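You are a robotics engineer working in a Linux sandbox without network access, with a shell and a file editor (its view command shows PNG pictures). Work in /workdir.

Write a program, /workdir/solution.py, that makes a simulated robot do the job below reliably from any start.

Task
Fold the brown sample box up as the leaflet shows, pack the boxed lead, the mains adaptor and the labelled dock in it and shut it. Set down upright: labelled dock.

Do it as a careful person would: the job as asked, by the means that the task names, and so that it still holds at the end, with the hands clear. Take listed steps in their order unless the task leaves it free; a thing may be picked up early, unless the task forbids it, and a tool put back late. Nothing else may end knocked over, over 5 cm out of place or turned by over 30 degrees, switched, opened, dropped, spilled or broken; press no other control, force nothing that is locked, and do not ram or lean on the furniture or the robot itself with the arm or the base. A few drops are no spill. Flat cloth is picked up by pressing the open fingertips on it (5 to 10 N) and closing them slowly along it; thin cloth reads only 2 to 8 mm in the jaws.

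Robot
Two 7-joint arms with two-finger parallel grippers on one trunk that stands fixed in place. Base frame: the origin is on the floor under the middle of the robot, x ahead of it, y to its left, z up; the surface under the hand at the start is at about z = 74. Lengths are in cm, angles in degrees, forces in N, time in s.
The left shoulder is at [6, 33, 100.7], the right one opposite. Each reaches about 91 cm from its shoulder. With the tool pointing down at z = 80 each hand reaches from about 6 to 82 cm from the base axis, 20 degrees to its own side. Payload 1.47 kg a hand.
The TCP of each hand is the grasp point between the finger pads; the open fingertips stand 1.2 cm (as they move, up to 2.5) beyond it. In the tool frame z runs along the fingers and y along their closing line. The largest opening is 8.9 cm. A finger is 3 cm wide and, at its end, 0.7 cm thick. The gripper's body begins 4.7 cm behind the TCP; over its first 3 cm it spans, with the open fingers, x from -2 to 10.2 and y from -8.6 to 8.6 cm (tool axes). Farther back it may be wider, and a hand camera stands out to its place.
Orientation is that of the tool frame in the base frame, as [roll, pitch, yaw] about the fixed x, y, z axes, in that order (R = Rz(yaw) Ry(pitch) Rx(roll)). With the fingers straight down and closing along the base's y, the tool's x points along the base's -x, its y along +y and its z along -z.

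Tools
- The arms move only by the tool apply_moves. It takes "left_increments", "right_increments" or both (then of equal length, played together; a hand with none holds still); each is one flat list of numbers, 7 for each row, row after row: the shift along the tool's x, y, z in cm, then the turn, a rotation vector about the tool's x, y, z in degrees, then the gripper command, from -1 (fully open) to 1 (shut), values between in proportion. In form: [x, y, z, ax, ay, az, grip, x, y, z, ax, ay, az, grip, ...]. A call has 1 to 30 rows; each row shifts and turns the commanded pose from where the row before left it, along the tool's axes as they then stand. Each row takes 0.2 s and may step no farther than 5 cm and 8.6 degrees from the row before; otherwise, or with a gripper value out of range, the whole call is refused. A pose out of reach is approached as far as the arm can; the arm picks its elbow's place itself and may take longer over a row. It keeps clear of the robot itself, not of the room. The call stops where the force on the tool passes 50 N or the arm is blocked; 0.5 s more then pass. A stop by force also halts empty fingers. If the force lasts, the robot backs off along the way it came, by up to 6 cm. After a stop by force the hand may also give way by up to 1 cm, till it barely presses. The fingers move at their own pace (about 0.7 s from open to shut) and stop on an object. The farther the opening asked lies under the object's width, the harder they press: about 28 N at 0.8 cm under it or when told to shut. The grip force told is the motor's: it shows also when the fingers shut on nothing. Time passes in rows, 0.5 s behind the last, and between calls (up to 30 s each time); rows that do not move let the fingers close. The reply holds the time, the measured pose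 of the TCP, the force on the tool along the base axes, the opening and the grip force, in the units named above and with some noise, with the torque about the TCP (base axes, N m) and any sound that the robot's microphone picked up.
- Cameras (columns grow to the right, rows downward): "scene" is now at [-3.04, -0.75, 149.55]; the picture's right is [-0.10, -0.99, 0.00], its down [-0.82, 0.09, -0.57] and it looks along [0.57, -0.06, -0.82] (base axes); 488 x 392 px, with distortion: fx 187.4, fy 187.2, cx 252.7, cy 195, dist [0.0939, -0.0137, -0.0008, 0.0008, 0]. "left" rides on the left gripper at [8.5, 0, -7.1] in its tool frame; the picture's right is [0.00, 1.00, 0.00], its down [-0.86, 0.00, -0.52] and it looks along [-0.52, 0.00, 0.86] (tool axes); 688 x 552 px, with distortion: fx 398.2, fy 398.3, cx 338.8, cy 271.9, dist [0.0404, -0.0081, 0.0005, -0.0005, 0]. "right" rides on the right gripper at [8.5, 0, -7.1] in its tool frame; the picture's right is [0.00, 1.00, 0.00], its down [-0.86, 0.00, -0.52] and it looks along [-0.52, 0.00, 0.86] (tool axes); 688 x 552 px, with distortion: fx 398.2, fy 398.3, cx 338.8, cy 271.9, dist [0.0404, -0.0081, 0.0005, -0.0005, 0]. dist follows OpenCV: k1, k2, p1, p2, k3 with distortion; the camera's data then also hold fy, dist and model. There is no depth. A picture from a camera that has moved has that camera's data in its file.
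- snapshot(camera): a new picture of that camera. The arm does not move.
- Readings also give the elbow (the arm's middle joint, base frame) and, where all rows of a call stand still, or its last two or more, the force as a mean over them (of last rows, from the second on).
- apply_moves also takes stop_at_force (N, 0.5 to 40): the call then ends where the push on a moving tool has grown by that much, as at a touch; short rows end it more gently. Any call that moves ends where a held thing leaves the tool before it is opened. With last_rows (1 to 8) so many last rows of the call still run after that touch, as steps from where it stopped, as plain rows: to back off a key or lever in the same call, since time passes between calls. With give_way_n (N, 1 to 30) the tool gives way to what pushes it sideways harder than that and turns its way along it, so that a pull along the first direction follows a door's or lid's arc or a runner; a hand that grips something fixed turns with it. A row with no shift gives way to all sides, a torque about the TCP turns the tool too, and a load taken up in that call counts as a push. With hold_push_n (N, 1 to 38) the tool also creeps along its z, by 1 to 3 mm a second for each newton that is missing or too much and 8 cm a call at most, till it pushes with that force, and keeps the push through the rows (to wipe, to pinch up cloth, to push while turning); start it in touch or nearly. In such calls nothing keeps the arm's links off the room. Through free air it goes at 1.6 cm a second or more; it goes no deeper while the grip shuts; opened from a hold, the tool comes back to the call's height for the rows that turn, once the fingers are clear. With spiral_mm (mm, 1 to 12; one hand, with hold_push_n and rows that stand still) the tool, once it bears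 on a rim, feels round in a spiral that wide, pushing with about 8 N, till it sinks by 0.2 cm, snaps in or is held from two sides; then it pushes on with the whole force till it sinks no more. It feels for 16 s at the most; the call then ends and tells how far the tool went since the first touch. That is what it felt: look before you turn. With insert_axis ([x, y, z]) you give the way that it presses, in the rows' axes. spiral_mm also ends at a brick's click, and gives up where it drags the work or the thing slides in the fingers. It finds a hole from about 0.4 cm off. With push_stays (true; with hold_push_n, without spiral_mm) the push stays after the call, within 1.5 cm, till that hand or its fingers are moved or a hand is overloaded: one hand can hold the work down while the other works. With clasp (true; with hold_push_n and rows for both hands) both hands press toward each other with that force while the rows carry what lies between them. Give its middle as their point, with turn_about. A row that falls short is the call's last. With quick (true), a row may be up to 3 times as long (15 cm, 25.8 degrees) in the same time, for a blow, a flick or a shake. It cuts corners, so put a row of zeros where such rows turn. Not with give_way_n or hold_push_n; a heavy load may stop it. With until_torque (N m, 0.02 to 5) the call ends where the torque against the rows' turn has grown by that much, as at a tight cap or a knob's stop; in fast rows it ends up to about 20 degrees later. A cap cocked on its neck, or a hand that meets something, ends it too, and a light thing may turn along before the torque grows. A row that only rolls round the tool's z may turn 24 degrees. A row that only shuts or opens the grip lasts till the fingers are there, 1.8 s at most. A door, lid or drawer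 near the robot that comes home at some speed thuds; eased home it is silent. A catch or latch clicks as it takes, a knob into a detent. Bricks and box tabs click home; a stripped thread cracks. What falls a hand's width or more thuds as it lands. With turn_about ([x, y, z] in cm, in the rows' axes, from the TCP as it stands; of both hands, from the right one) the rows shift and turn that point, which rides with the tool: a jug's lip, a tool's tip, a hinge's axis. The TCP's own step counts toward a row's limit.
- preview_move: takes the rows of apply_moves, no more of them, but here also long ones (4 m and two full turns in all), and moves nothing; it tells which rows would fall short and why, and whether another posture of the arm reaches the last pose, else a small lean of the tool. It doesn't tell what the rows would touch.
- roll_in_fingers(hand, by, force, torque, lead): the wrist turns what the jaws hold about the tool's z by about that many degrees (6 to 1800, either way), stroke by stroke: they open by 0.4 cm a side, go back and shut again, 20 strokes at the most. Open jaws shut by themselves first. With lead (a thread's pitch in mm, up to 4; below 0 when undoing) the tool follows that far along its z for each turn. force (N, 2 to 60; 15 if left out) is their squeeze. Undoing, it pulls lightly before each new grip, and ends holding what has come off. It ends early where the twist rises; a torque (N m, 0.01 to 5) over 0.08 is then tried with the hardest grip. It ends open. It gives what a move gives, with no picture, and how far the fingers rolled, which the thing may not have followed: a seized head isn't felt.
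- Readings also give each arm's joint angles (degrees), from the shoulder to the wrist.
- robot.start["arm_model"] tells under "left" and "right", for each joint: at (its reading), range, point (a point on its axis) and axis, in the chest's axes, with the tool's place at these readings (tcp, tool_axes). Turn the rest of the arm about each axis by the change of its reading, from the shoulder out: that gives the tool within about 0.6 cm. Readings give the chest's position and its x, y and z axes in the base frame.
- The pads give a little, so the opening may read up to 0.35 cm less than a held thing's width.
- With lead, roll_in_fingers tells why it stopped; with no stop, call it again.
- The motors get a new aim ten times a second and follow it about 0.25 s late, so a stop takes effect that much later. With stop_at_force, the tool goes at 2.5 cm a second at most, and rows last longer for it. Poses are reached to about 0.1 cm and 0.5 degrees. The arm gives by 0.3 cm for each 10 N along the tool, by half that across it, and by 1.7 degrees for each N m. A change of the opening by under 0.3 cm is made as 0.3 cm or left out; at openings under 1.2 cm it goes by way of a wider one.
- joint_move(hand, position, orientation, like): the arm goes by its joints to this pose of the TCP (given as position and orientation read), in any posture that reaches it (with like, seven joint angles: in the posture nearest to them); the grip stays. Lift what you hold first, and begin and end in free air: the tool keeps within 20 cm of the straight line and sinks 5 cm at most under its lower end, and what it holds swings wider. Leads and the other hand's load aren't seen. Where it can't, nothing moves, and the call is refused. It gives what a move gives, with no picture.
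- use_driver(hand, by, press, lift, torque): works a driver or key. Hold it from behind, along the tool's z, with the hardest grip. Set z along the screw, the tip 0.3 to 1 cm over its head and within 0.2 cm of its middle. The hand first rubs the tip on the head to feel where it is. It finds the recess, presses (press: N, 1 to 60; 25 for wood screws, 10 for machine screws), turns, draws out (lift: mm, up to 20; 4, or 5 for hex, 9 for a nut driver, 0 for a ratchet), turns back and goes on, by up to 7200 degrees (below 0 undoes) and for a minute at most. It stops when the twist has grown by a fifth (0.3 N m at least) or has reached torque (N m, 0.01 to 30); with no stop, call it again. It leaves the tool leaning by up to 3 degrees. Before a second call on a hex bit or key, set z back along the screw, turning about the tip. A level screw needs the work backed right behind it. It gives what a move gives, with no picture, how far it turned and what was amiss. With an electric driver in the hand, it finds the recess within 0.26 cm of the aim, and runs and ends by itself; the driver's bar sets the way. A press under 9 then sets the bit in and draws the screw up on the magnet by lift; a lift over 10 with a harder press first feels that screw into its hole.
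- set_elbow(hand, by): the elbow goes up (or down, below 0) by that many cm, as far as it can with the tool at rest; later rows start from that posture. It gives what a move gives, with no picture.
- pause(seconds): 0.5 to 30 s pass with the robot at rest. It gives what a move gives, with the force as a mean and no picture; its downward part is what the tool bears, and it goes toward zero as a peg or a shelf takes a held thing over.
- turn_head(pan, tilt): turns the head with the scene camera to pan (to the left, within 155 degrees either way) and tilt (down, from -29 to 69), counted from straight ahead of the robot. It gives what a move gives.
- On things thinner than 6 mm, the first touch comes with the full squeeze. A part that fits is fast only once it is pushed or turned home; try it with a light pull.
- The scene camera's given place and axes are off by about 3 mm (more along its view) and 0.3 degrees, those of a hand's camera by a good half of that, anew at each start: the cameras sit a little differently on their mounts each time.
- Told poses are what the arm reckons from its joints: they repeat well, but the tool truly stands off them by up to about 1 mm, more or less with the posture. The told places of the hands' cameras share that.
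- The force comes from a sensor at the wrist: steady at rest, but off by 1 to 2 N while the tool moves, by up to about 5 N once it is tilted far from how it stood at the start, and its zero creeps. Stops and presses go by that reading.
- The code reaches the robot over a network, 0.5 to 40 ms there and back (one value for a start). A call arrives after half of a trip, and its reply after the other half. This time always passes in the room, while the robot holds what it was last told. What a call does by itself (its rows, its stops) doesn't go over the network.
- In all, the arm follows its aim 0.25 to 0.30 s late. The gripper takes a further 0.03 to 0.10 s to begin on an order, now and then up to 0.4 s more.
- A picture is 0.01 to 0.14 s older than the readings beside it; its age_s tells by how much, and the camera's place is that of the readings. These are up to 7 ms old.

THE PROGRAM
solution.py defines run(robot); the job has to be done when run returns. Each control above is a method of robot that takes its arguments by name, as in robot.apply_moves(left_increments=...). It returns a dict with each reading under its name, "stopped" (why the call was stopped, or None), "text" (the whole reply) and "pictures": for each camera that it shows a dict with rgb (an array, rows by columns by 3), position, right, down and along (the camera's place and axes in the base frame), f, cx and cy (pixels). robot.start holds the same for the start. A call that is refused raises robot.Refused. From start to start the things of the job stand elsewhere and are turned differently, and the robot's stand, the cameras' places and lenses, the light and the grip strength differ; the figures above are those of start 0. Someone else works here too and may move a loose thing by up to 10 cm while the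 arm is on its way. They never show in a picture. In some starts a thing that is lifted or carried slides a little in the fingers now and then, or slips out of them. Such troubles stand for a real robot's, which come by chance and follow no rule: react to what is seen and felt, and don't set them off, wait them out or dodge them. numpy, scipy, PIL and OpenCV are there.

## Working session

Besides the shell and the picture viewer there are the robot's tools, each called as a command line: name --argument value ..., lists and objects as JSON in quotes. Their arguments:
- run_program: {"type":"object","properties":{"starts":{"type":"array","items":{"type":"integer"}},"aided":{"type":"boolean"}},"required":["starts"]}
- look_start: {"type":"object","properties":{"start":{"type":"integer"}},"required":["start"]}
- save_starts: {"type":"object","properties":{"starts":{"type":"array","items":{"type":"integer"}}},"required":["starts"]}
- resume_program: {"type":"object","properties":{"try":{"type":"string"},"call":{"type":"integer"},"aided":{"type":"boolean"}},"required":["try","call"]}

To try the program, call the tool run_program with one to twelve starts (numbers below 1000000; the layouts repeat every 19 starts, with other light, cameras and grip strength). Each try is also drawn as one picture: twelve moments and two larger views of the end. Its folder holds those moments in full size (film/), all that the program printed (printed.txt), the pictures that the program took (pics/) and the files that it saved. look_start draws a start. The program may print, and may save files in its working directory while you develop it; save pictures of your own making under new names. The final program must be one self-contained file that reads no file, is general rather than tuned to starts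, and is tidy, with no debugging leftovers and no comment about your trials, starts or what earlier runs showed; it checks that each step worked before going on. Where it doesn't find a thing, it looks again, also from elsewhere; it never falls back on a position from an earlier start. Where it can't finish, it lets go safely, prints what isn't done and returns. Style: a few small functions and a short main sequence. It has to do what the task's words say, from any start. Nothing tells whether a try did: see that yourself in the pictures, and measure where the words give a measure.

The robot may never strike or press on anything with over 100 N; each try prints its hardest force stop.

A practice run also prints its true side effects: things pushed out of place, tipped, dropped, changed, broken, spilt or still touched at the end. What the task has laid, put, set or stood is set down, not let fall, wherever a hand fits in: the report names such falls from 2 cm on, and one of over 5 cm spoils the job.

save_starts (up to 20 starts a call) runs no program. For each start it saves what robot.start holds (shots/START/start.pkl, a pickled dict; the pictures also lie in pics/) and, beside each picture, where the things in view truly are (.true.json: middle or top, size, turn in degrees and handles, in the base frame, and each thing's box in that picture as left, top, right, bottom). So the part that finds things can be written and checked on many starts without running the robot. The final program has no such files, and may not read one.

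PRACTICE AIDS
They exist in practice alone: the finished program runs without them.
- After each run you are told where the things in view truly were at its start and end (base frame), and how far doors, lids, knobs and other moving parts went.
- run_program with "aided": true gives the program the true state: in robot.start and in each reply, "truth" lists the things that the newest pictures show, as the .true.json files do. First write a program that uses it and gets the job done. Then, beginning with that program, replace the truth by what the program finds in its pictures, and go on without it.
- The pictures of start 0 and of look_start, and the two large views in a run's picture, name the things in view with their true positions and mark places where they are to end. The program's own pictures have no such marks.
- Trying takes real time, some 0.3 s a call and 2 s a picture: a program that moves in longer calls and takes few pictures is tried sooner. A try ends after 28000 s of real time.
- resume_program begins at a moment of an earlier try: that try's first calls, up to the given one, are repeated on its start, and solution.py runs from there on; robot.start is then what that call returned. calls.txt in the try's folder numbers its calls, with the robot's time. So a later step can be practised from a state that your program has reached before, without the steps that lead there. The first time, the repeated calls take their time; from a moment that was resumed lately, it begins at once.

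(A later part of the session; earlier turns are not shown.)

View /workdir/pics/all.png

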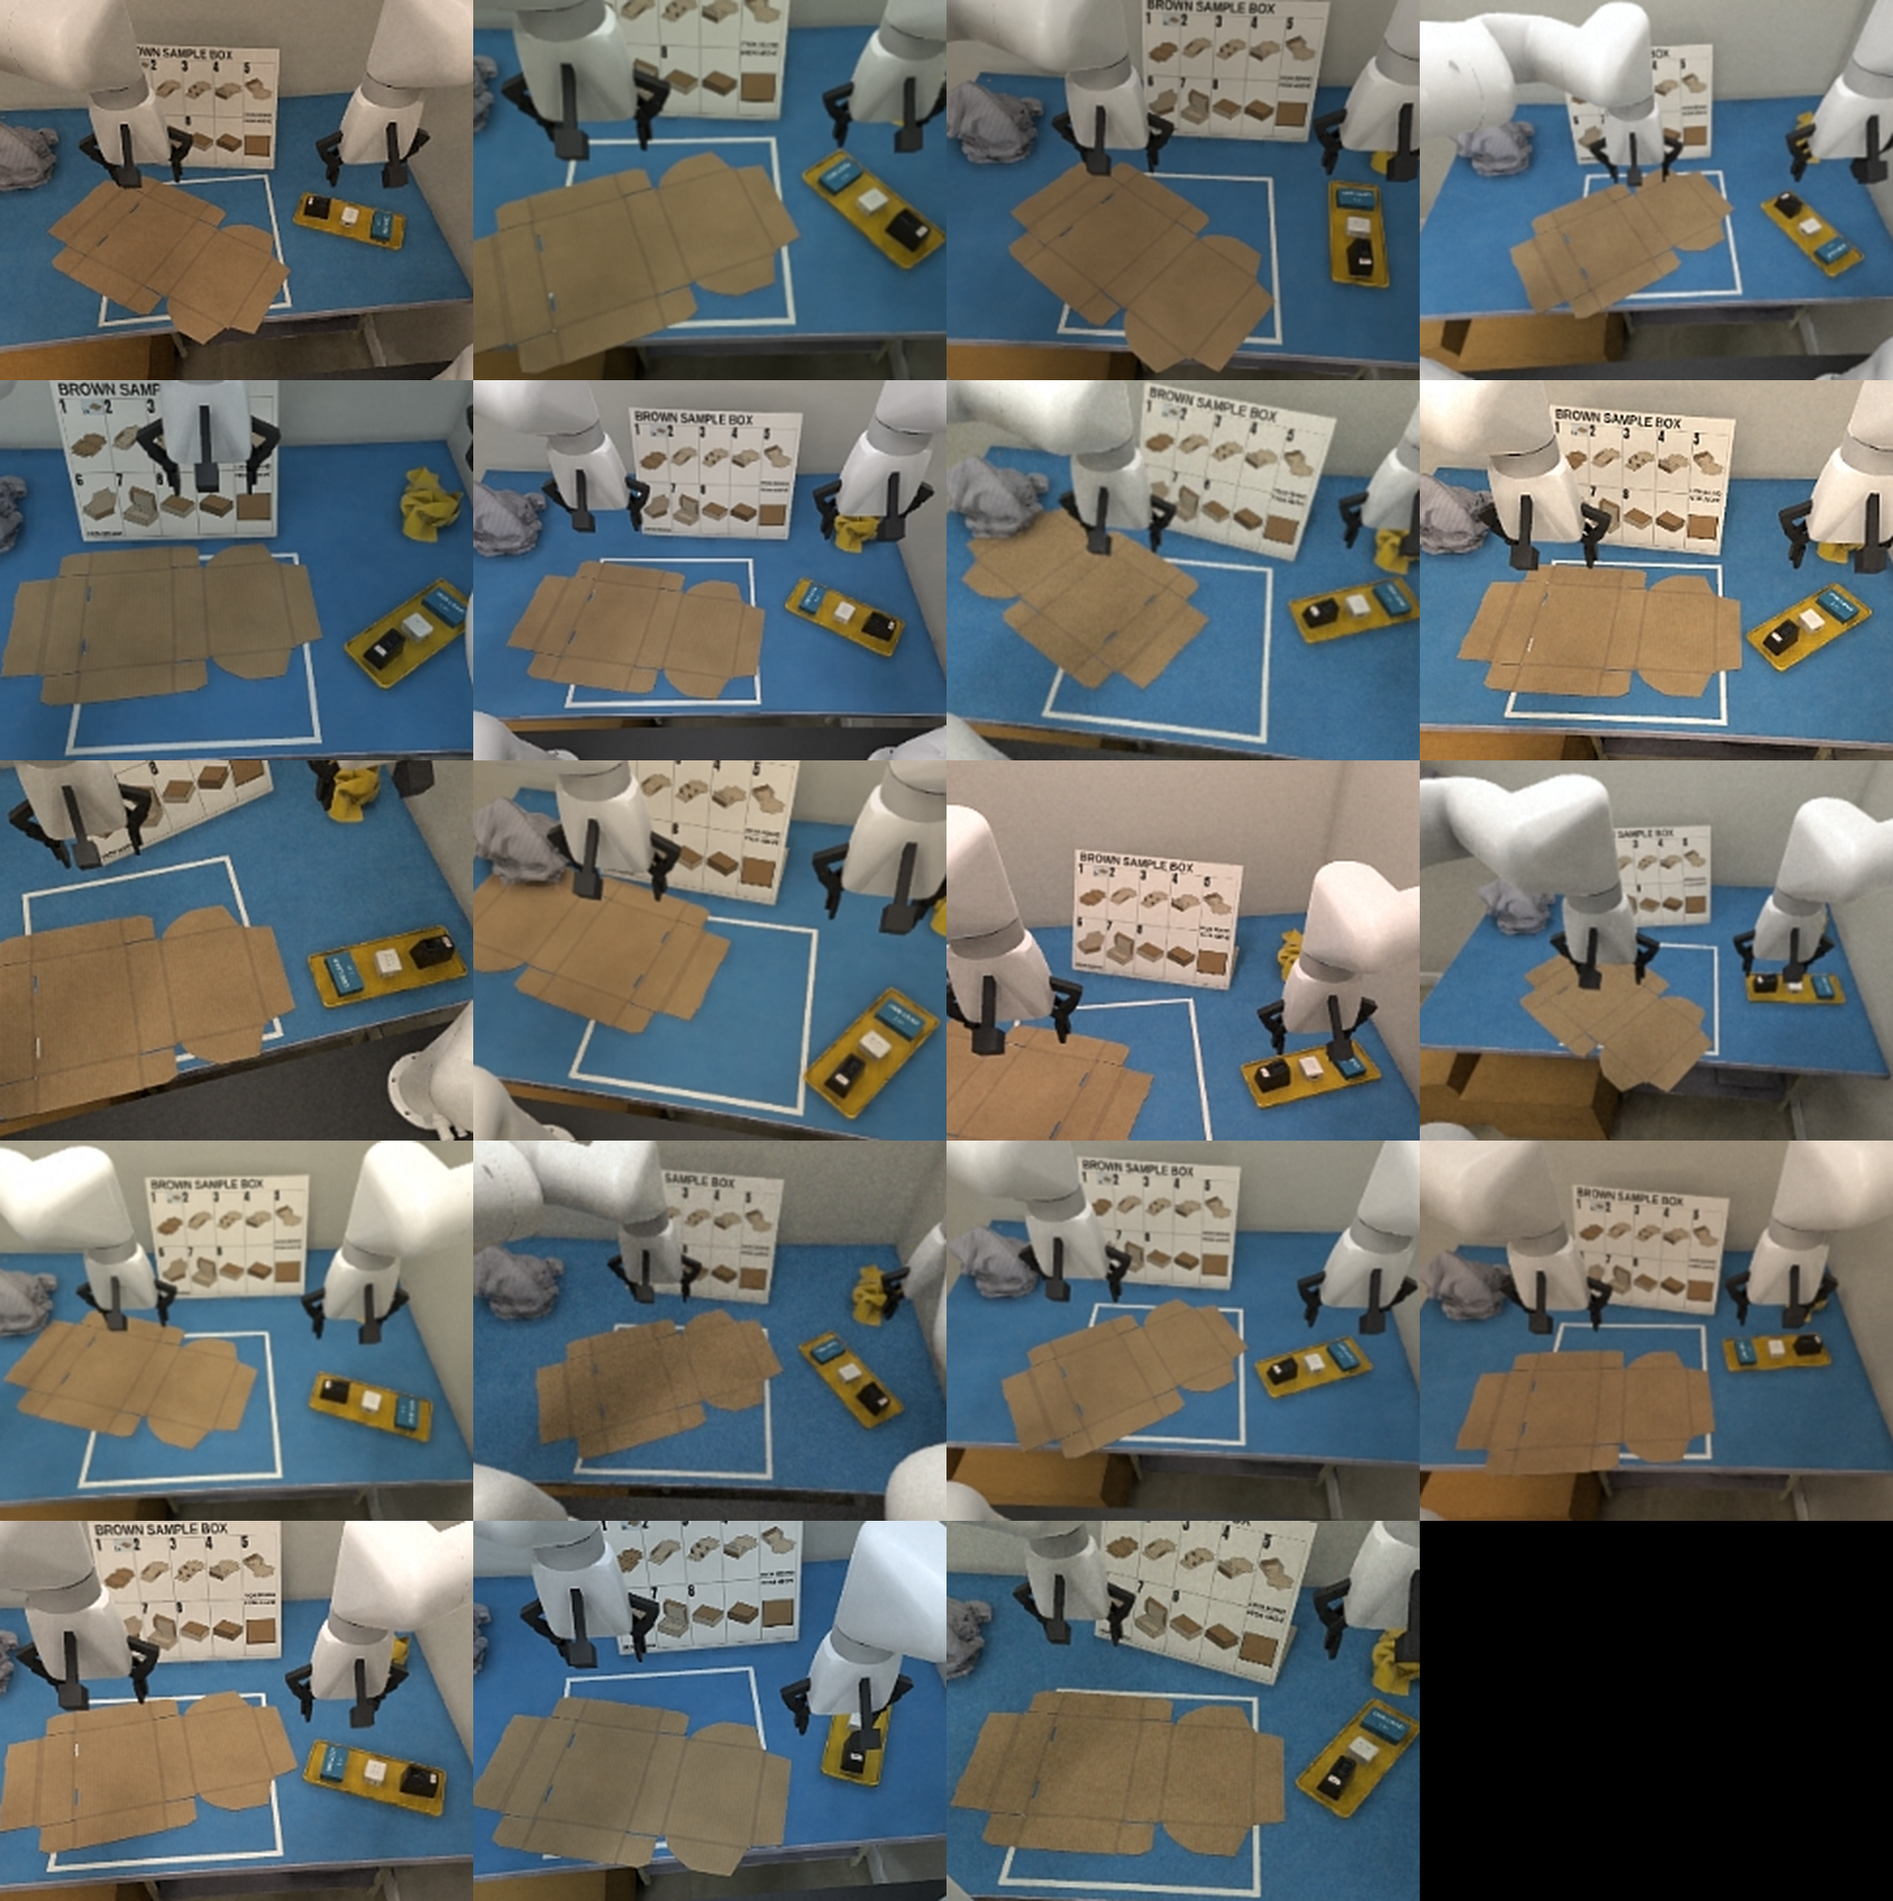

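```bash
cd /workdir; cat > summ.py <<'E'
import json,pickle,numpy as np
for s in range(19):
    T={}
    for c in ['scene','left','right']:
        for t in json.load(open(f'shots/{s}/pics/000_{c}.true.json'))['things']: T[t['name']]=t
    d=pickle.load(open(f'shots/{s}/start.pkl','rb'))
    print('---',s,d['left_position'],d['right_position'],d['head pan, tilt'],d['pictures']['scene']['position'],d['pictures']['scene']['f'],d['pictures']['left']['f'],d['pictures']['left']['rgb'].shape)
    print('   ','; '.join(f"{n[-7:]} {t.get('centre',t.get('top'))} {t['yaw']}" for n,t in T.items() if 'size' in t and 'inside' not in n))
    print('   ',[t['size'] for n,t in T.items() if 'size' in t][:6])
E
python3 summ.py
```

```text
--- 0 [44.6, 12.32, 104.31] [39.78, -23.58, 105.33] [-6.0, 55.1] [ -3.04  -0.75 149.55] 187.4 398.2 (552, 688, 3)
    ple box [54.1, 20.8, 74.1] 145.0; ed lead [50.1, -39.2, 75.4] 157.0; adaptor [53.5, -31.8, 75.7] 152.0; ed dock [57.1, -24.1, 76.8] 159.0; ow tray [53.5, -31.8, 74.6] 155.0
    [[22.3, 17.3, 0.3], [7.8, 4.6, 2.0], [19.6, 13.6], [4.6, 3.8, 2.6], [4.4, 6.6, 4.8], [11.0, 27.0, 1.2]]
--- 1 [36.98, 12.85, 107.11] [44.95, -23.15, 98.2] [-1.4, 58.8] [ -3.4   -0.16 149.1 ] 246.7 398.2 (552, 688, 3)
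    ple box [39.5, 22.0, 74.1] -161.0; ed lead [55.9, -24.7, 75.4] -52.0; adaptor [49.2, -29.5, 75.7] -57.0; ed dock [42.4, -34.5, 76.8] -50.0; ow tray [49.2, -29.5, 74.6] -54.0
    [[22.3, 17.3, 0.3], [7.8, 4.6, 2.0], [19.6, 13.6], [4.6, 3.8, 2.6], [4.4, 6.6, 4.8], [11.0, 27.0, 1.2]]
--- 2 [43.6, 15.5, 102.13] [41.51, -20.49, 105.35] [3.3, 55.6] [ -3.07   0.41 149.48] 214.5 398.2 (552, 688, 3)
    ple box [49.3, 22.7, 74.1] 144.0; ed lead [60.9, -31.2, 75.4] -94.0; adaptor [52.7, -30.3, 75.7] -99.0; ed dock [44.3, -29.4, 76.8] -92.0; ow tray [52.7, -30.3, 74.6] -96.0
    [[22.3, 17.3, 0.3], [7.8, 4.6, 2.0], [19.6, 13.6], [4.6, 3.8, 2.6], [4.4, 6.6, 4.8], [11.0, 27.0, 1.2]]
--- 3 [46.07, 4.78, 100.42] [37.37, -27.32, 108.2] [-2.4, 56.3] [ -3.14  -0.3  149.4 ] 172.4 398.2 (552, 688, 3)
    ple box [47.6, 16.8, 74.1] -151.0; ed lead [41.6, -42.3, 75.4] 121.0; adaptor [48.8, -38.3, 75.7] 116.0; ed dock [56.3, -34.3, 76.8] 123.0
    [[22.3, 17.3, 0.3], [7.8, 4.6, 2.0], [19.6, 13.6], [4.6, 3.8, 2.6], [4.4, 6.6, 4.8]]
--- 4 [46.23, 2.85, 107.9] [49.36, -37.79, 107.64] [-2.6, 57.1] [ -3.22  -0.31 149.3 ] 235.5 398.2 (552, 688, 3)
    ple box [47.7, 21.6, 74.1] -176.0; ed lead [46.5, -40.1, 75.4] -144.0; adaptor [41.9, -33.3, 75.7] -149.0; ed dock [37.1, -26.3, 76.8] -142.0; ow tray [41.9, -33.3, 74.6] -146.0; leaflet [77.3, 12.2, 87.3] -90.0
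    [[22.3, 17.3, 0.3], [7.8, 4.6, 2.0], [19.6, 13.6], [4.6, 3.8, 2.6], [4.4, 6.6, 4.8], [11.0, 27.0, 1.2]]
--- 5 [46.28, 20.8, 102.81] [40.66, -22.07, 106.28] [-0.2, 58.8] [-3.400e+00 -3.000e-02  1.491e+02] 179.5 398.2 (552, 688, 3)
    ple box [42.7, 27.3, 74.1] 170.0; ed lead [48.0, -22.5, 75.4] -30.0; adaptor [43.7, -29.5, 75.7] -35.0; ed dock [39.2, -36.8, 76.8] -28.0; ow tray [43.7, -29.5, 74.6] -32.0
    [[22.3, 17.3, 0.3], [7.8, 4.6, 2.0], [19.6, 13.6], [4.6, 3.8, 2.6], [4.4, 6.6, 4.8], [11.0, 27.0, 1.2]]
--- 6 [42.29, 18.82, 101.2] [48.64, -22.14, 99.4] [7.0, 57.0] [ -3.25   0.86 149.32] 210.5 398.2 (552, 688, 3)
    ple box [48.8, 29.3, 74.2] -31.0; ed lead [55.9, -33.7, 75.4] -156.0; adaptor [52.8, -26.1, 75.7] -161.0; ed dock [49.5, -18.2, 76.8] -154.0; ow tray [52.8, -26.1, 74.6] -158.0
    [[22.3, 17.3, 0.3], [7.8, 4.6, 2.0], [19.6, 13.6], [4.6, 3.8, 2.6], [4.4, 6.6, 4.8], [11.0, 27.0, 1.2]]
--- 7 [42.07, 19.3, 105.98] [41.88, -19.68, 107.37] [2.7, 52.7] [ -2.76   0.35 149.86] 218.7 398.2 (552, 688, 3)
    ple box [53.5, 25.0, 74.1] 178.0; ed lead [59.9, -33.2, 75.4] -141.0; adaptor [55.0, -26.6, 75.7] -146.0; ed dock [49.9, -19.8, 76.8] -139.0; ow tray [55.0, -26.6, 74.6] -143.0
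    [[22.3, 17.3, 0.3], [7.8, 4.6, 2.0], [19.6, 13.6], [4.6, 3.8, 2.6], [4.4, 6.6, 4.8], [11.0, 27.0, 1.2]]
--- 8 [45.61, 8.04, 99.23] [38.36, -26.09, 107.85] [-14.5, 65.6] [ -4.4   -1.5  148.34] 230.6 398.2 (552, 688, 3)
    ple box [35.4, 20.0, 74.1] 178.0; ed lead [29.3, -26.8, 75.4] 2.0; adaptor [29.3, -35.0, 75.7] -3.0; ed dock [29.2, -43.5, 76.8] 4.0; ow tray [29.3, -35.0, 74.6] 0.0
    [[22.3, 17.3, 0.3], [7.8, 4.6, 2.0], [19.6, 13.6], [4.6, 3.8, 2.6], [4.4, 6.6, 4.8], [11.0, 27.0, 1.2]]
--- 9 [40.22, 22.89, 104.12] [37.72, -10.52, 107.41] [9.9, 59.2] [ -3.54   1.17 149.05] 225.5 398.2 (552, 688, 3)
    ple box [50.9, 33.8, 74.3] -13.0; ed lead [42.1, -24.4, 75.4] -124.0; adaptor [35.5, -19.5, 75.7] -129.0; ed dock [28.6, -14.6, 76.8] -122.0; ow tray [35.5, -19.5, 74.6] -126.0; leaflet [79.5, 22.5, 87.3] -94.0
    [[22.3, 17.3, 0.3], [7.8, 4.6, 2.0], [19.6, 13.6], [4.6, 3.8, 2.6], [4.4, 6.6, 4.8], [11.0, 27.0, 1.2]]
--- 10 [42.83, 17.55, 106.09] [44.52, -23.0, 98.0] [-6.1, 42.8] [ -1.94  -0.88 151.22] 236.5 398.2 (552, 688, 3)
    ple box [57.1, 26.3, 74.1] -20.0; ed lead [58.2, -38.2, 75.4] -167.0; adaptor [56.7, -30.2, 75.7] -172.0; ed dock [55.0, -21.8, 76.8] -165.0; ow tray [56.7, -30.2, 74.6] -169.0
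    [[22.3, 17.3, 0.3], [7.8, 4.6, 2.0], [19.6, 13.6], [4.6, 3.8, 2.6], [4.4, 6.6, 4.8], [11.0, 27.0, 1.2]]
--- 11 [36.41, 14.26, 107.89] [43.71, -15.23, 103.6] [4.2, 51.2] [ -2.63   0.56 150.05] 170.4 398.2 (552, 688, 3)
    ple box [59.5, 28.0, 74.1] 142.0; ed lead [65.7, -38.3, 75.4] -175.0; adaptor [65.3, -30.1, 75.7] 180.0; ed dock [64.9, -21.6, 76.8] -173.0; ow tray [65.3, -30.1, 74.6] -177.0
    [[22.3, 17.3, 0.3], [7.8, 4.6, 2.0], [19.6, 13.6], [4.6, 3.8, 2.6], [4.4, 6.6, 4.8], [11.0, 27.0, 1.2]]
--- 12 [49.76, 19.34, 98.2] [42.26, -18.83, 101.68] [-2.5, 54.8] [ -2.97  -0.32 149.59] 191.3 398.2 (552, 688, 3)
    ple box [57.3, 33.4, 74.1] 162.0; ed lead [39.7, -37.8, 75.4] 160.0; adaptor [42.7, -30.2, 75.7] 155.0; ed dock [45.9, -22.3, 76.8] 162.0; ow tray [42.7, -30.2, 74.6] 158.0
    [[22.3, 17.3, 0.3], [7.8, 4.6, 2.0], [19.6, 13.6], [4.6, 3.8, 2.6], [4.4, 6.6, 4.8], [11.0, 27.0, 1.2]]
--- 13 [50.5, 15.75, 98.04] [43.39, -31.15, 101.8] [2.1, 57.5] [ -3.26   0.26 149.25] 183.8 398.2 (552, 688, 3)
    ple box [44.6, 25.9, 74.1] -160.0; ed lead [54.4, -23.2, 75.4] -57.0; adaptor [47.4, -27.4, 75.7] -62.0; ed dock [40.1, -31.7, 76.8] -55.0; ow tray [47.4, -27.4, 74.6] -59.0
    [[22.3, 17.3, 0.3], [7.8, 4.6, 2.0], [19.6, 13.6], [4.6, 3.8, 2.6], [4.4, 6.6, 4.8], [11.0, 27.0, 1.2]]
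--- 14 [44.6, 22.14, 105.03] [41.35, -20.91, 104.08] [3.1, 56.4] [ -3.15   0.38 149.39] 189.2 398.2 (552, 688, 3)
    ple box [47.4, 26.8, 74.1] -149.0; ed lead [56.1, -32.7, 75.4] -156.0; adaptor [53.1, -25.1, 75.7] -161.0; ed dock [50.0, -17.2, 76.8] -154.0; ow tray [53.1, -25.1, 74.6] -158.0
    [[22.3, 17.3, 0.3], [7.8, 4.6, 2.0], [19.6, 13.6], [4.6, 3.8, 2.6], [4.4, 6.6, 4.8], [11.0, 27.0, 1.2]]
--- 15 [42.27, 18.84, 105.29] [43.39, -16.07, 105.89] [0.9, 54.2] [-2.9100e+00  1.2000e-01  1.4966e+02] 185.8 398.2 (552, 688, 3)
    ple box [44.5, 28.0, 74.1] -176.0; ed lead [61.6, -18.5, 75.4] 8.0; adaptor [62.4, -26.6, 75.7] 3.0; ed dock [63.2, -35.1, 76.8] 10.0; ow tray [62.4, -26.6, 74.6] 6.0
    [[22.3, 17.3, 0.3], [7.8, 4.6, 2.0], [19.6, 13.6], [4.6, 3.8, 2.6], [4.4, 6.6, 4.8], [11.0, 27.0, 1.2]]
--- 16 [42.96, 17.26, 105.33] [43.21, -16.47, 99.45] [-3.8, 54.0] [ -2.9   -0.49 149.69] 227.3 398.2 (552, 688, 3)
    ple box [53.4, 24.5, 74.1] -171.0; ed lead [50.1, -20.6, 75.4] -20.0; adaptor [47.0, -28.2, 75.7] -25.0; ed dock [43.8, -36.1, 76.8] -18.0; ow tray [47.0, -28.2, 74.6] -22.0
    [[22.3, 17.3, 0.3], [7.8, 4.6, 2.0], [19.6, 13.6], [4.6, 3.8, 2.6], [4.4, 6.6, 4.8], [11.0, 27.0, 1.2]]
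--- 17 [44.63, 12.54, 103.82] [33.93, -19.59, 97.94] [-5.2, 58.2] [ -3.36  -0.62 149.17] 226.8 398.2 (552, 688, 3)
    ple box [42.6, 20.2, 74.1] 165.0; ed lead [56.4, -36.0, 75.4] -110.0; adaptor [48.8, -32.9, 75.7] -115.0; ed dock [40.9, -29.6, 76.8] -108.0; ow tray [48.8, -32.9, 74.6] -112.0
    [[22.3, 17.3, 0.3], [7.8, 4.6, 2.0], [19.6, 13.6], [4.6, 3.8, 2.6], [4.4, 6.6, 4.8], [11.0, 27.0, 1.2]]
--- 18 [53.34, 21.31, 98.09] [42.25, -18.62, 107.58] [3.2, 56.8] [ -3.19   0.39 149.34] 245.3 398.2 (552, 688, 3)
    ple box [44.5, 24.1, 74.1] 179.0; ed lead [55.5, -32.1, 75.4] -126.0; adaptor [49.1, -27.0, 75.7] -131.0; ed dock [42.5, -21.7, 76.8] -124.0
    [[22.3, 17.3, 0.3], [7.8, 4.6, 2.0], [19.6, 13.6], [4.6, 3.8, 2.6], [4.4, 6.6, 4.8]]
```

```bash
cd /workdir; cat > solution.py <<'E'
import numpy as np
from scipy.spatial.transform import Rotation as Rot
def run(robot):
    s=robot.start
    def rpy(R): return list(Rot.from_matrix(R).as_euler('xyz',degrees=True))
    def frame(z,x):
        z=np.array(z,float);z/=np.linalg.norm(z);x=np.array(x,float);x-=z*(x@z);x/=np.linalg.norm(x)
        return np.c_[x,np.cross(z,x),z]
    # look at the leaflet
    for p,R in [((55,12,95),frame((1,0,-1.4),(-1,0,-1))),((62,22,92),frame((1,0,-1.4),(-1,0,-1))),((62,2,92),frame((1,0,-1.4),(-1,0,-1))),((55,12,95),frame((1,0,-0.6),(-1,0,-1))),((60,22,90),frame((1,0,-0.6),(-1,0,-1))),((60,2,90),frame((1,0,-0.6),(-1,0,-1)))]:
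        try:
            r=robot.joint_move(hand='left',position=list(p),orientation=rpy(R))
            print(r['text'])
            robot.snapshot(camera='left')
        except robot.Refused as e: print('refused',e)
    for p in [(45,25,110),(45,5,110),(45,35,95),(45,15,95),(45,-5,95),(58,35,95),(58,15,95),(58,-5,95)]:
        r=robot.joint_move(hand='left',position=list(p),orientation=[180,0,180])
        robot.snapshot(camera='left')
    r=robot.joint_move(hand='left',position=[40,50,110],orientation=[180,0,180])
    robot.snapshot(camera='scene')
    r=robot.apply_moves(left_increments=[0,0,0,0,0,0,1]*5)
    print(r['text']); print(r.keys(), r['pictures'].keys())
    print([a for a in dir(robot) if not a.startswith('_')])
E
```

```text
(no output)
```

run_program --starts '[4]' --aided true

```text
start 4: the program ran to its end; ended at 36 s after 31 calls; force stops 0; side effects: none; picture: runs/002_start4/film.png
truly, at the start (base frame, cm): brown sample box middle [47.7, 21.6, 74.1], turned -176.0 degrees; boxed lead middle [46.5, -40.1, 75.4], turned -144.0 degrees; brown sample box inside top [47.7, 21.4, 74.3], turned -176.0 degrees; mains adaptor middle [41.9, -33.3, 75.7], turned -149.0 degrees; labelled dock middle [37.1, -26.3, 76.8], turned -142.0 degrees; brown sample box lid middle [49.3, -1.5, 74.1], turned to 0.0 degrees (shut 90.0, open 0.0); yellow tray middle [41.9, -33.3, 74.6], turned -146.0 degrees; brown sample box back wall middle [48.5, 9.8, 74.1], turned to -0.0 degrees (shut 90.0, open 0.0); brown sample box right lid wing middle [36.2, -2.8, 74.1], turned to 0.0 degrees (shut 90.0, open 0.0); brown sample box right back ear middle [34.2, 9.4, 74.1], turned to 0.0 degrees (shut 90.0, open 0.0); brown sample box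 lid flap middle [50.1, -12.3, 74.1], turned to -0.0 degrees (shut 90.0, open 0.0); brown sample box left lid wing middle [62.5, -0.9, 74.1], turned to 0.0 degrees (shut 90.0, open 0.0); brown sample box left back ear middle [62.8, 11.4, 74.1], turned to 0.0 degrees (shut 90.0, open 0.0); brown sample box right side middle [33.4, 20.6, 74.1], turned to 0.0 degrees (shut 90.0, open 0.0); polishing cloth middle [74.4, -42.8, 76.2], its own corners [[74.2, -40.5, 74.3], [64.8, -43.6, 74.1], [76.6, -39.5, 79.1], [85.9, -44.0, 74.1]], 19% lying open; box leaflet middle [77.3, 12.2, 87.3], turned -90.0 degrees
truly, at the end (base frame, cm): brown sample box middle [47.7, 21.6, 74.1], turned -176.0 degrees; boxed lead middle [46.5, -40.1, 75.4], turned -144.0 degrees; brown sample box inside top [47.7, 21.4, 74.3], turned -176.0 degrees; mains adaptor middle [41.9, -33.3, 75.7], turned -149.0 degrees; labelled dock middle [37.1, -26.3, 76.8], turned -142.0 degrees; yellow tray middle [41.9, -33.3, 74.6], turned -146.0 degrees; brown sample box inner wall middle [46.4, 40.3, 74.1], turned to 0.0 degrees (shut 90.0, open 0.0); polishing cloth middle [74.4, -42.8, 76.2], its own corners [[74.2, -40.5, 74.3], [64.8, -43.6, 74.1], [76.6, -39.5, 79.1], [85.9, -44.0, 74.1]], 19% lying open; brown sample box lid flap middle [50.1, -12.3, 74.1], turned to -0.0 degrees (shut 90.0, open 0.0)
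truly, parts that move: brown sample box lid turns from 90 (shut) to 0 (open) degrees: 0 at the start, 0 to 0 on the way, 0 at the end; brown sample box back wall turns from 90 (shut) to 0 (open) degrees: -0 at the start, -0 to -0 on the way, -0 at the end; brown sample box right lid wing turns from 90 (shut) to 0 (open) degrees: 0 at the start, 0 to 0 on the way, 0 at the end; brown sample box right back ear turns from 90 (shut) to 0 (open) degrees: 0 at the start, 0 to 0 on the way, 0 at the end; brown sample box lid flap turns from 90 (shut) to 0 (open) degrees: -0 at the start, -0 to -0 on the way, -0 at the end; brown sample box left lid wing turns from 90 (shut) to 0 (open) degrees: 0 at the start, 0 to 0 on the way, 0 at the end; brown sample box left back ear turns from 90 (shut) to 0 (open) degrees: 0 at the start, 0 to 0 on the way, 0 at the end; brown sample box right side turns from 90 (shut) to 0 (open) degrees: 0 at the start, 0 to 0 on the way, 0 at the end
8]
right_position: [49.39, -37.79, 107.65]
right_orientation: [-179.9, 0.0, -180.0]
right_force: [0.1, 0.4, 0.2]
right_torque: [-0.06, 0.02, 0.01]
right_opening: 8.87
right_finger_force: 0.0
right_joint angles: [-88.8, -28.5, 65.4, 106.7, 25.7, 86.4, 152.0]
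right_elbow: [10.49, -20.9, 127.49]
chest position: [0.01, 0.0, 100.71]
chest axes: [[1.0, 0.0, 0.0], [0.0, 1.0, 0.0], [0.0, 0.0, 1.0]]
head pan, tilt: [-2.6, 57.1]
t: 9.5
left_position: [60.03, 1.97, 90.03]
left_orientation: [-179.9, 59.0, -179.9]
left_force: [-0.2, 0.8, 0.1]
left_torque: [-0.05, -0.01, -0.13]
left_opening: 8.87
left_finger_force: 0.0
left_joint angles: [32.8, 18.9, 2.9, 118.1, -108.0, 32.2, -49.6]
left_elbow: [18.02, 24.9, 126.72]
right_position: [49.35, -37.83, 107.65]
right_orientation: [-179.9, 0.0, -180.0]
right_force: [0.0, 0.1, 0.0]
right_torque: [-0.02, 0.02, 0.02]
right_opening: 8.87
right_finger_force: 0.1
right_joint angles: [-88.8, -28.5, 65.3, 106.7, 25.7, 86.4, 151.9]
right_elbow: [10.49, -20.9, 127.49]
chest position: [-0.0, -0.01, 100.71]
chest axes: [[1.0, -0.0001, 0.0], [0.0001, 1.0, 0.0], [0.0, 0.0, 1.0]]
head pan, tilt: [-2.6, 57.1]
t: 35.9
left_position: [40.01, 50.03, 110.03]
left_orientation: [-179.9, 0.2, 179.9]
left_force: [0.0, 0.2, 0.8]
left_mean force: [-0.01, 0.2, 0.65]
left_torque: [-0.04, 0.0, 0.01]
left_opening: 0.0
left_finger_force: 18.1
left_joint angles: [-131.2, -67.6, 49.5, 108.3, 52.2, 116.8, 102.8]
left_elbow: [26.0, 16.21, 115.02]
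right_position: [49.36, -37.78, 107.64]
right_orientation: [-179.9, 0.0, -180.0]
right_force: [0.1, 0.3, 0.1]
right_mean force: [0.06, 0.27, 0.07]
right_torque: [-0.04, 0.02, 0.0]
right_opening: 8.87
right_finger_force: 0.0
right_joint angles: [-88.7, -28.4, 65.3, 106.7, 25.6, 86.3, 152.0]
right_elbow: [10.49, -20.9, 127.49]
left joints allow a turn about the tool's z of: [320.0, -90.0]
chest position: [-0.0, 0.0, 100.71]
chest axes: [[1.0, 0.0, 0.0], [0.0, 1.0, 0.0], [0.0, 0.0, 1.0]]
head pan, tilt: [-2.6, 57.1]
dict_keys(['stopped', 'text', 't', 'left_position', 'left_orientation', 'left_force', 'left_mean force', 'left_torque', 'left_opening', 'left_finger_force', 'left_joint angles', 'left_elbow', 'right_position', 'right_orientation', 'right_force', 'right_mean force', 'right_torque', 'right_opening', 'right_finger_force', 'right_joint angles', 'right_elbow', "left joints allow a turn about the tool's z of", 'chest position', 'chest axes', 'head pan, tilt', 'truth', 'pictures']) dict_keys([])
['Refused', 'start']
```

```bash
cd /workdir; ls runs/002_start4 runs/002_start4/pics; cat runs/002_start4/calls.txt | cut -c1-200; grep -E "refused|left_pos" runs/002_start4/printed.txt
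```

```text
runs/002_start4:
calls.txt
film
film.png
pics
printed.txt
solution.py

runs/002_start4/pics:
000_left.json
000_left.png
000_right.json
000_right.png
000_scene.json
000_scene.png
002_left.json
002_left.png
004_left.json
004_left.png
006_left.json
006_left.png
009_left.json
009_left.png
011_left.json
011_left.png
013_left.json
013_left.png
016_left.json
016_left.png
018_left.json
018_left.png
020_left.json
020_left.png
023_left.json
023_left.png
025_left.json
025_left.png
028_left.json
028_left.png
030_left.json
030_left.png
032_left.json
032_left.png
035_scene.json
035_scene.png
1 2.0 s joint_move
2 2.0 s snapshot
3 3.2 s joint_move
4 3.2 s snapshot
5 4.5 s joint_move
6 4.5 s snapshot
7 6.5 s joint_move
8 6.6 s snapshot
9 8.0 s joint_move
10 8.0 s snapshot
11 9.5 s joint_move
12 9.5 s snapshot
13 12.2 s joint_move
14 12.2 s snapshot
15 14.5 s joint_move
16 14.6 s snapshot
17 16.9 s joint_move
18 16.9 s snapshot
19 18.2 s joint_move
20 18.2 s snapshot
21 20.3 s joint_move
22 20.3 s snapshot
23 23.8 s joint_move
24 23.8 s snapshot
25 25.2 s joint_move
26 25.2 s snapshot
27 27.6 s joint_move
28 27.6 s snapshot
29 33.7 s joint_move
30 33.7 s snapshot
31 35.9 s apply_moves
left_position: [55.01, 12.01, 95.01]
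left_position: [62.05, 22.08, 92.0]
left_position: [62.0, 2.04, 91.98]
left_position: [54.98, 12.0, 95.04]
left_position: [60.01, 22.04, 89.99]
left_position: [60.03, 1.97, 90.03]
left_position: [40.01, 50.03, 110.03]
dict_keys(['stopped', 'text', 't', 'left_position', 'left_orientation', 'left_force', 'left_mean force', 'left_torque', 'left_opening', 'left_finger_force', 'left_joint angles', 'left_elbow', 'right_position', 'right_orientation', 'right_force', 'right_mean force', 'right_torque', 'right_opening', 'right_finger_force', 'right_joint angles', 'right_elbow', "left joints allow a turn about the tool's z of", 'chest position', 'chest axes', 'head pan, tilt', 'truth', 'pictures']) dict_keys([])
```

View /workdir/runs/002_start4/film.png

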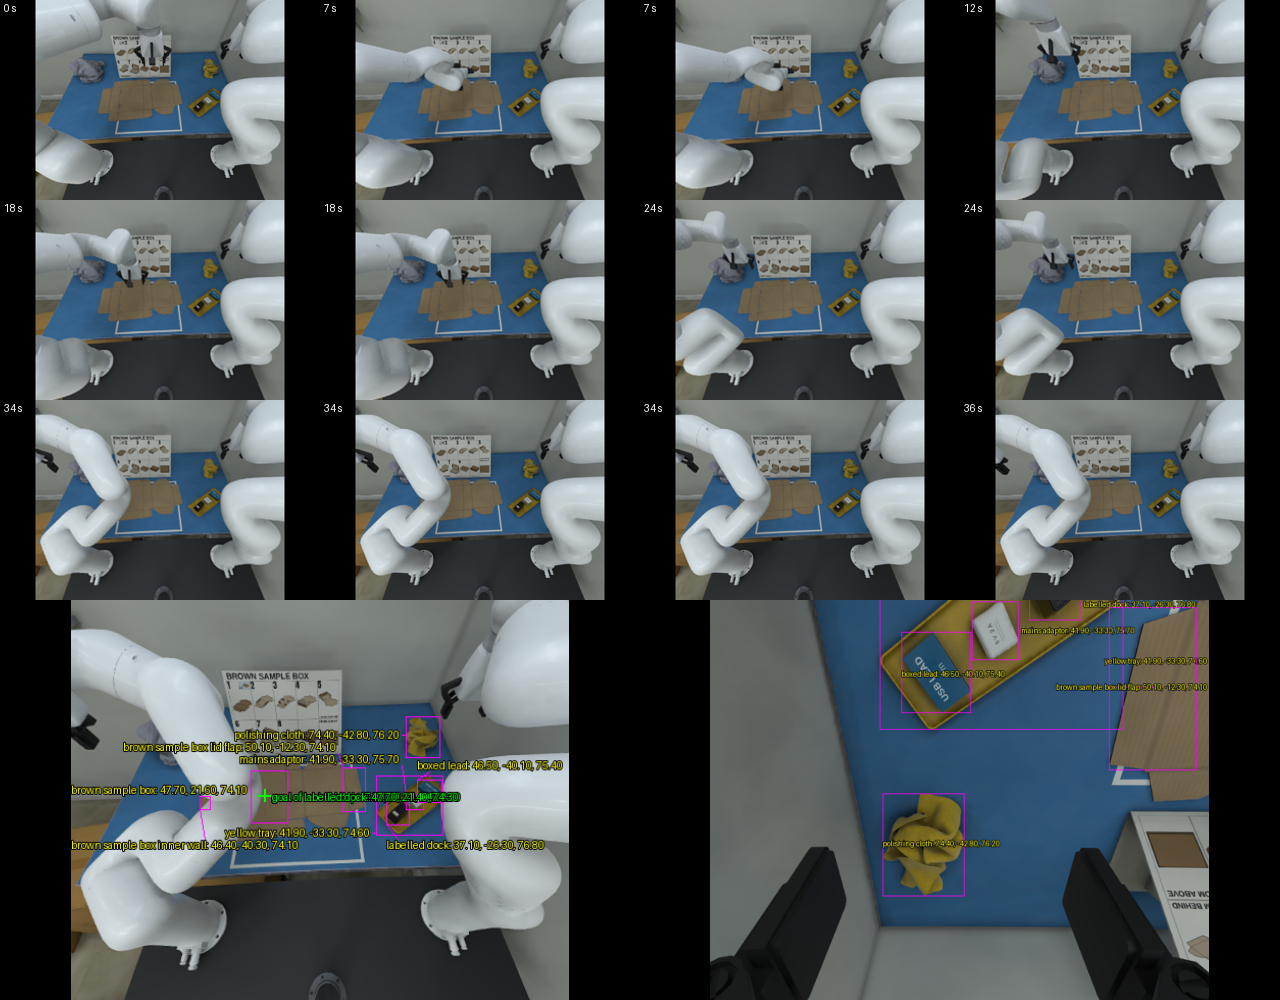

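```bash
cd /workdir; python3 -c "
from PIL import Image
W=Image.new('RGB',(688*3,552*2))
for i,n in enumerate(['002','004','006','009','011','013']):
    W.paste(Image.open(f'runs/002_start4/pics/{n}_left.png').rotate(180),((i%3)*688,(i//3)*552))
W.save('pics/a.png')
W=Image.new('RGB',(688*3,552*3))
for i,n in enumerate(['016','018','020','023','025','028','030','032']):
    W.paste(Image.open(f'runs/002_start4/pics/{n}_left.png').rotate(180),((i%3)*688,(i//3)*552))
W.save('pics/b.png')
"
```

```text
(no output)
```

View /workdir/pics/a.png

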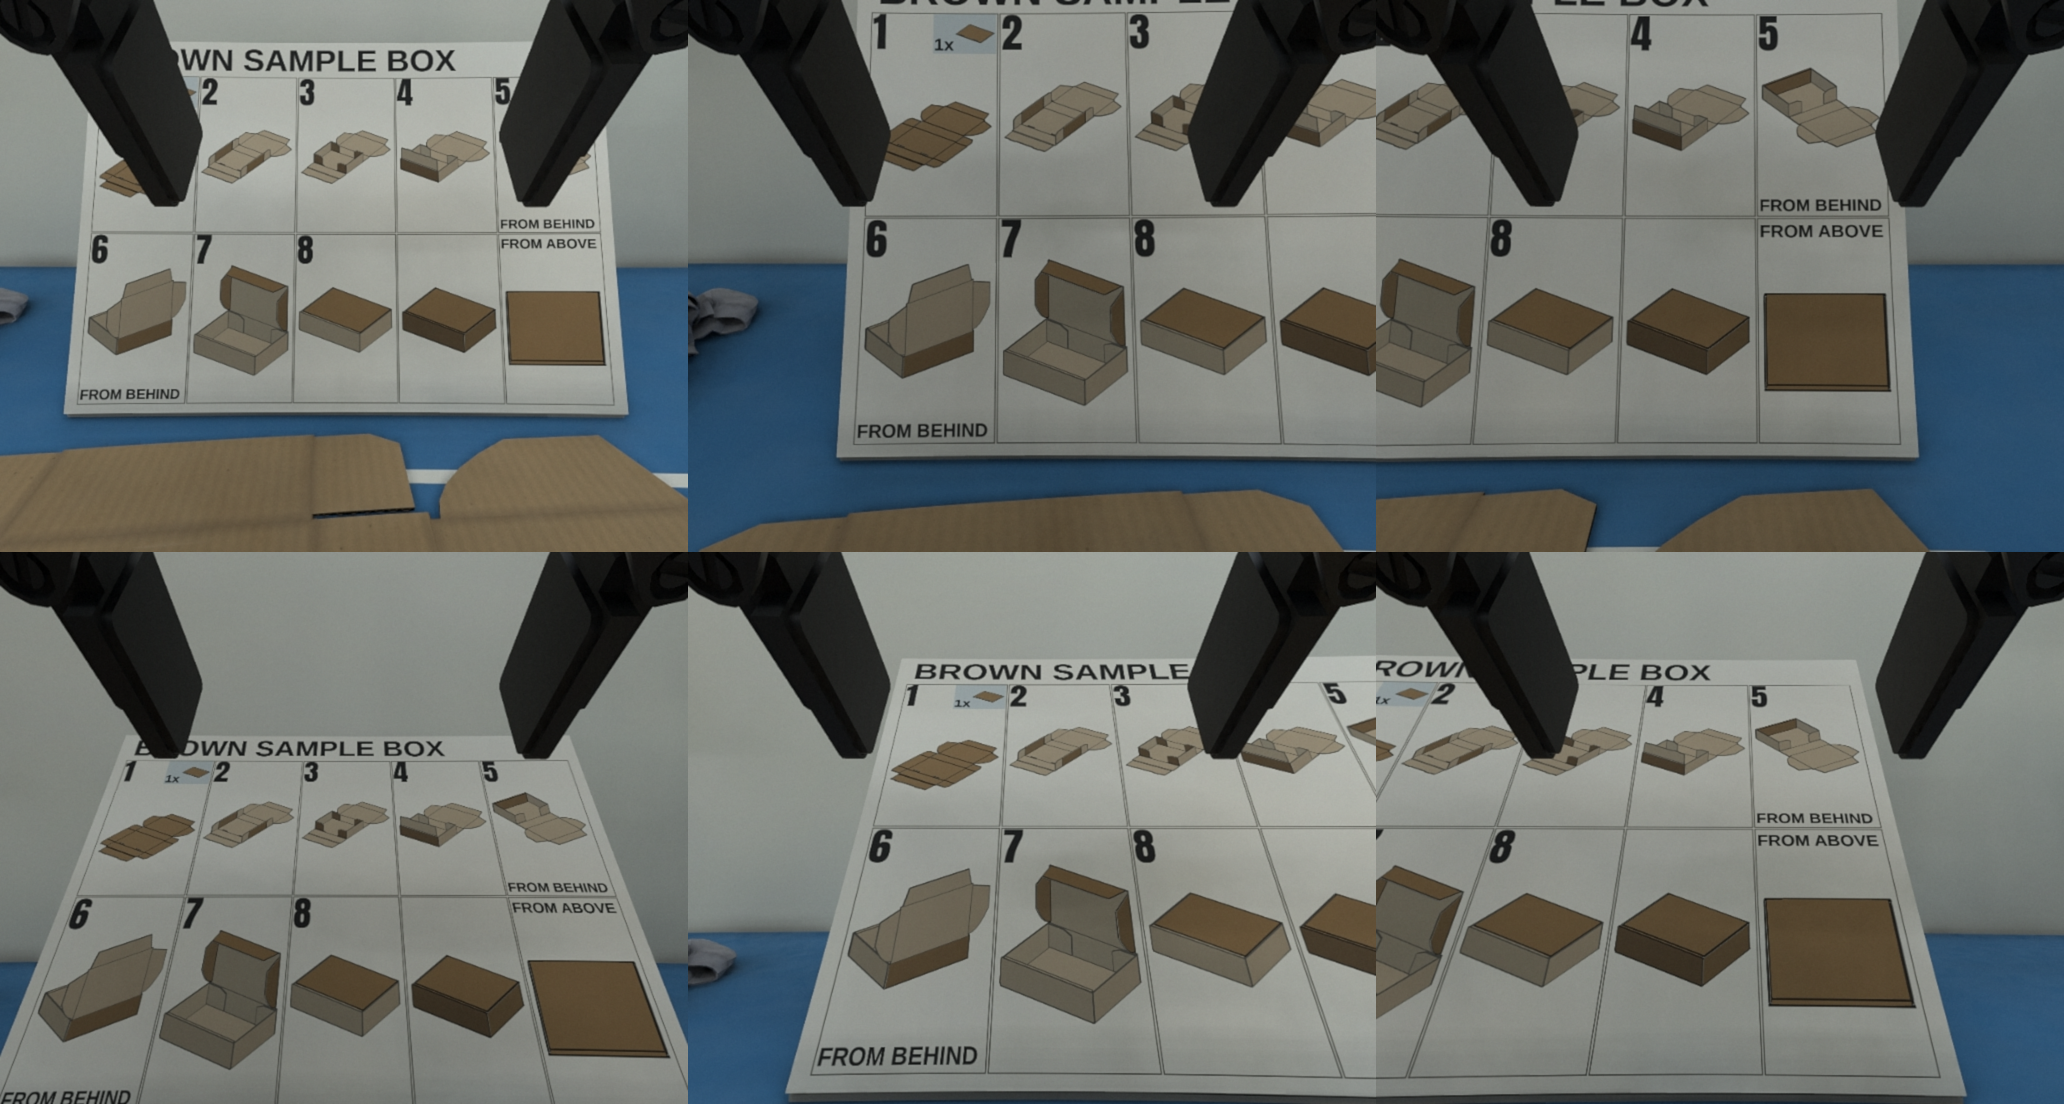

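```bash
cd /workdir; python3 -c "
from PIL import Image
W=Image.new('RGB',(1800,1200))
def im(n): return Image.open(f'runs/002_start4/pics/{n}_left.png').rotate(180)
a,b,c,d=im('004'),im('006'),im('002'),im('013')
cr=[(a,(305,60,445,200)),(c,(295,115,395,215)),(b,(245,55,385,195)),(b,(375,45,515,185)),(a,(165,245,315,395)),(a,(300,255,455,410))]
for i,(x,bx) in enumerate(cr):
    W.paste(x.crop(bx).resize((600,600),Image.LANCZOS).point(lambda v:min(255,int(v*1.6))),((i%3)*600,(i//3)*600))
W.save('pics/a.png')
"
```

```text
(no output)
```

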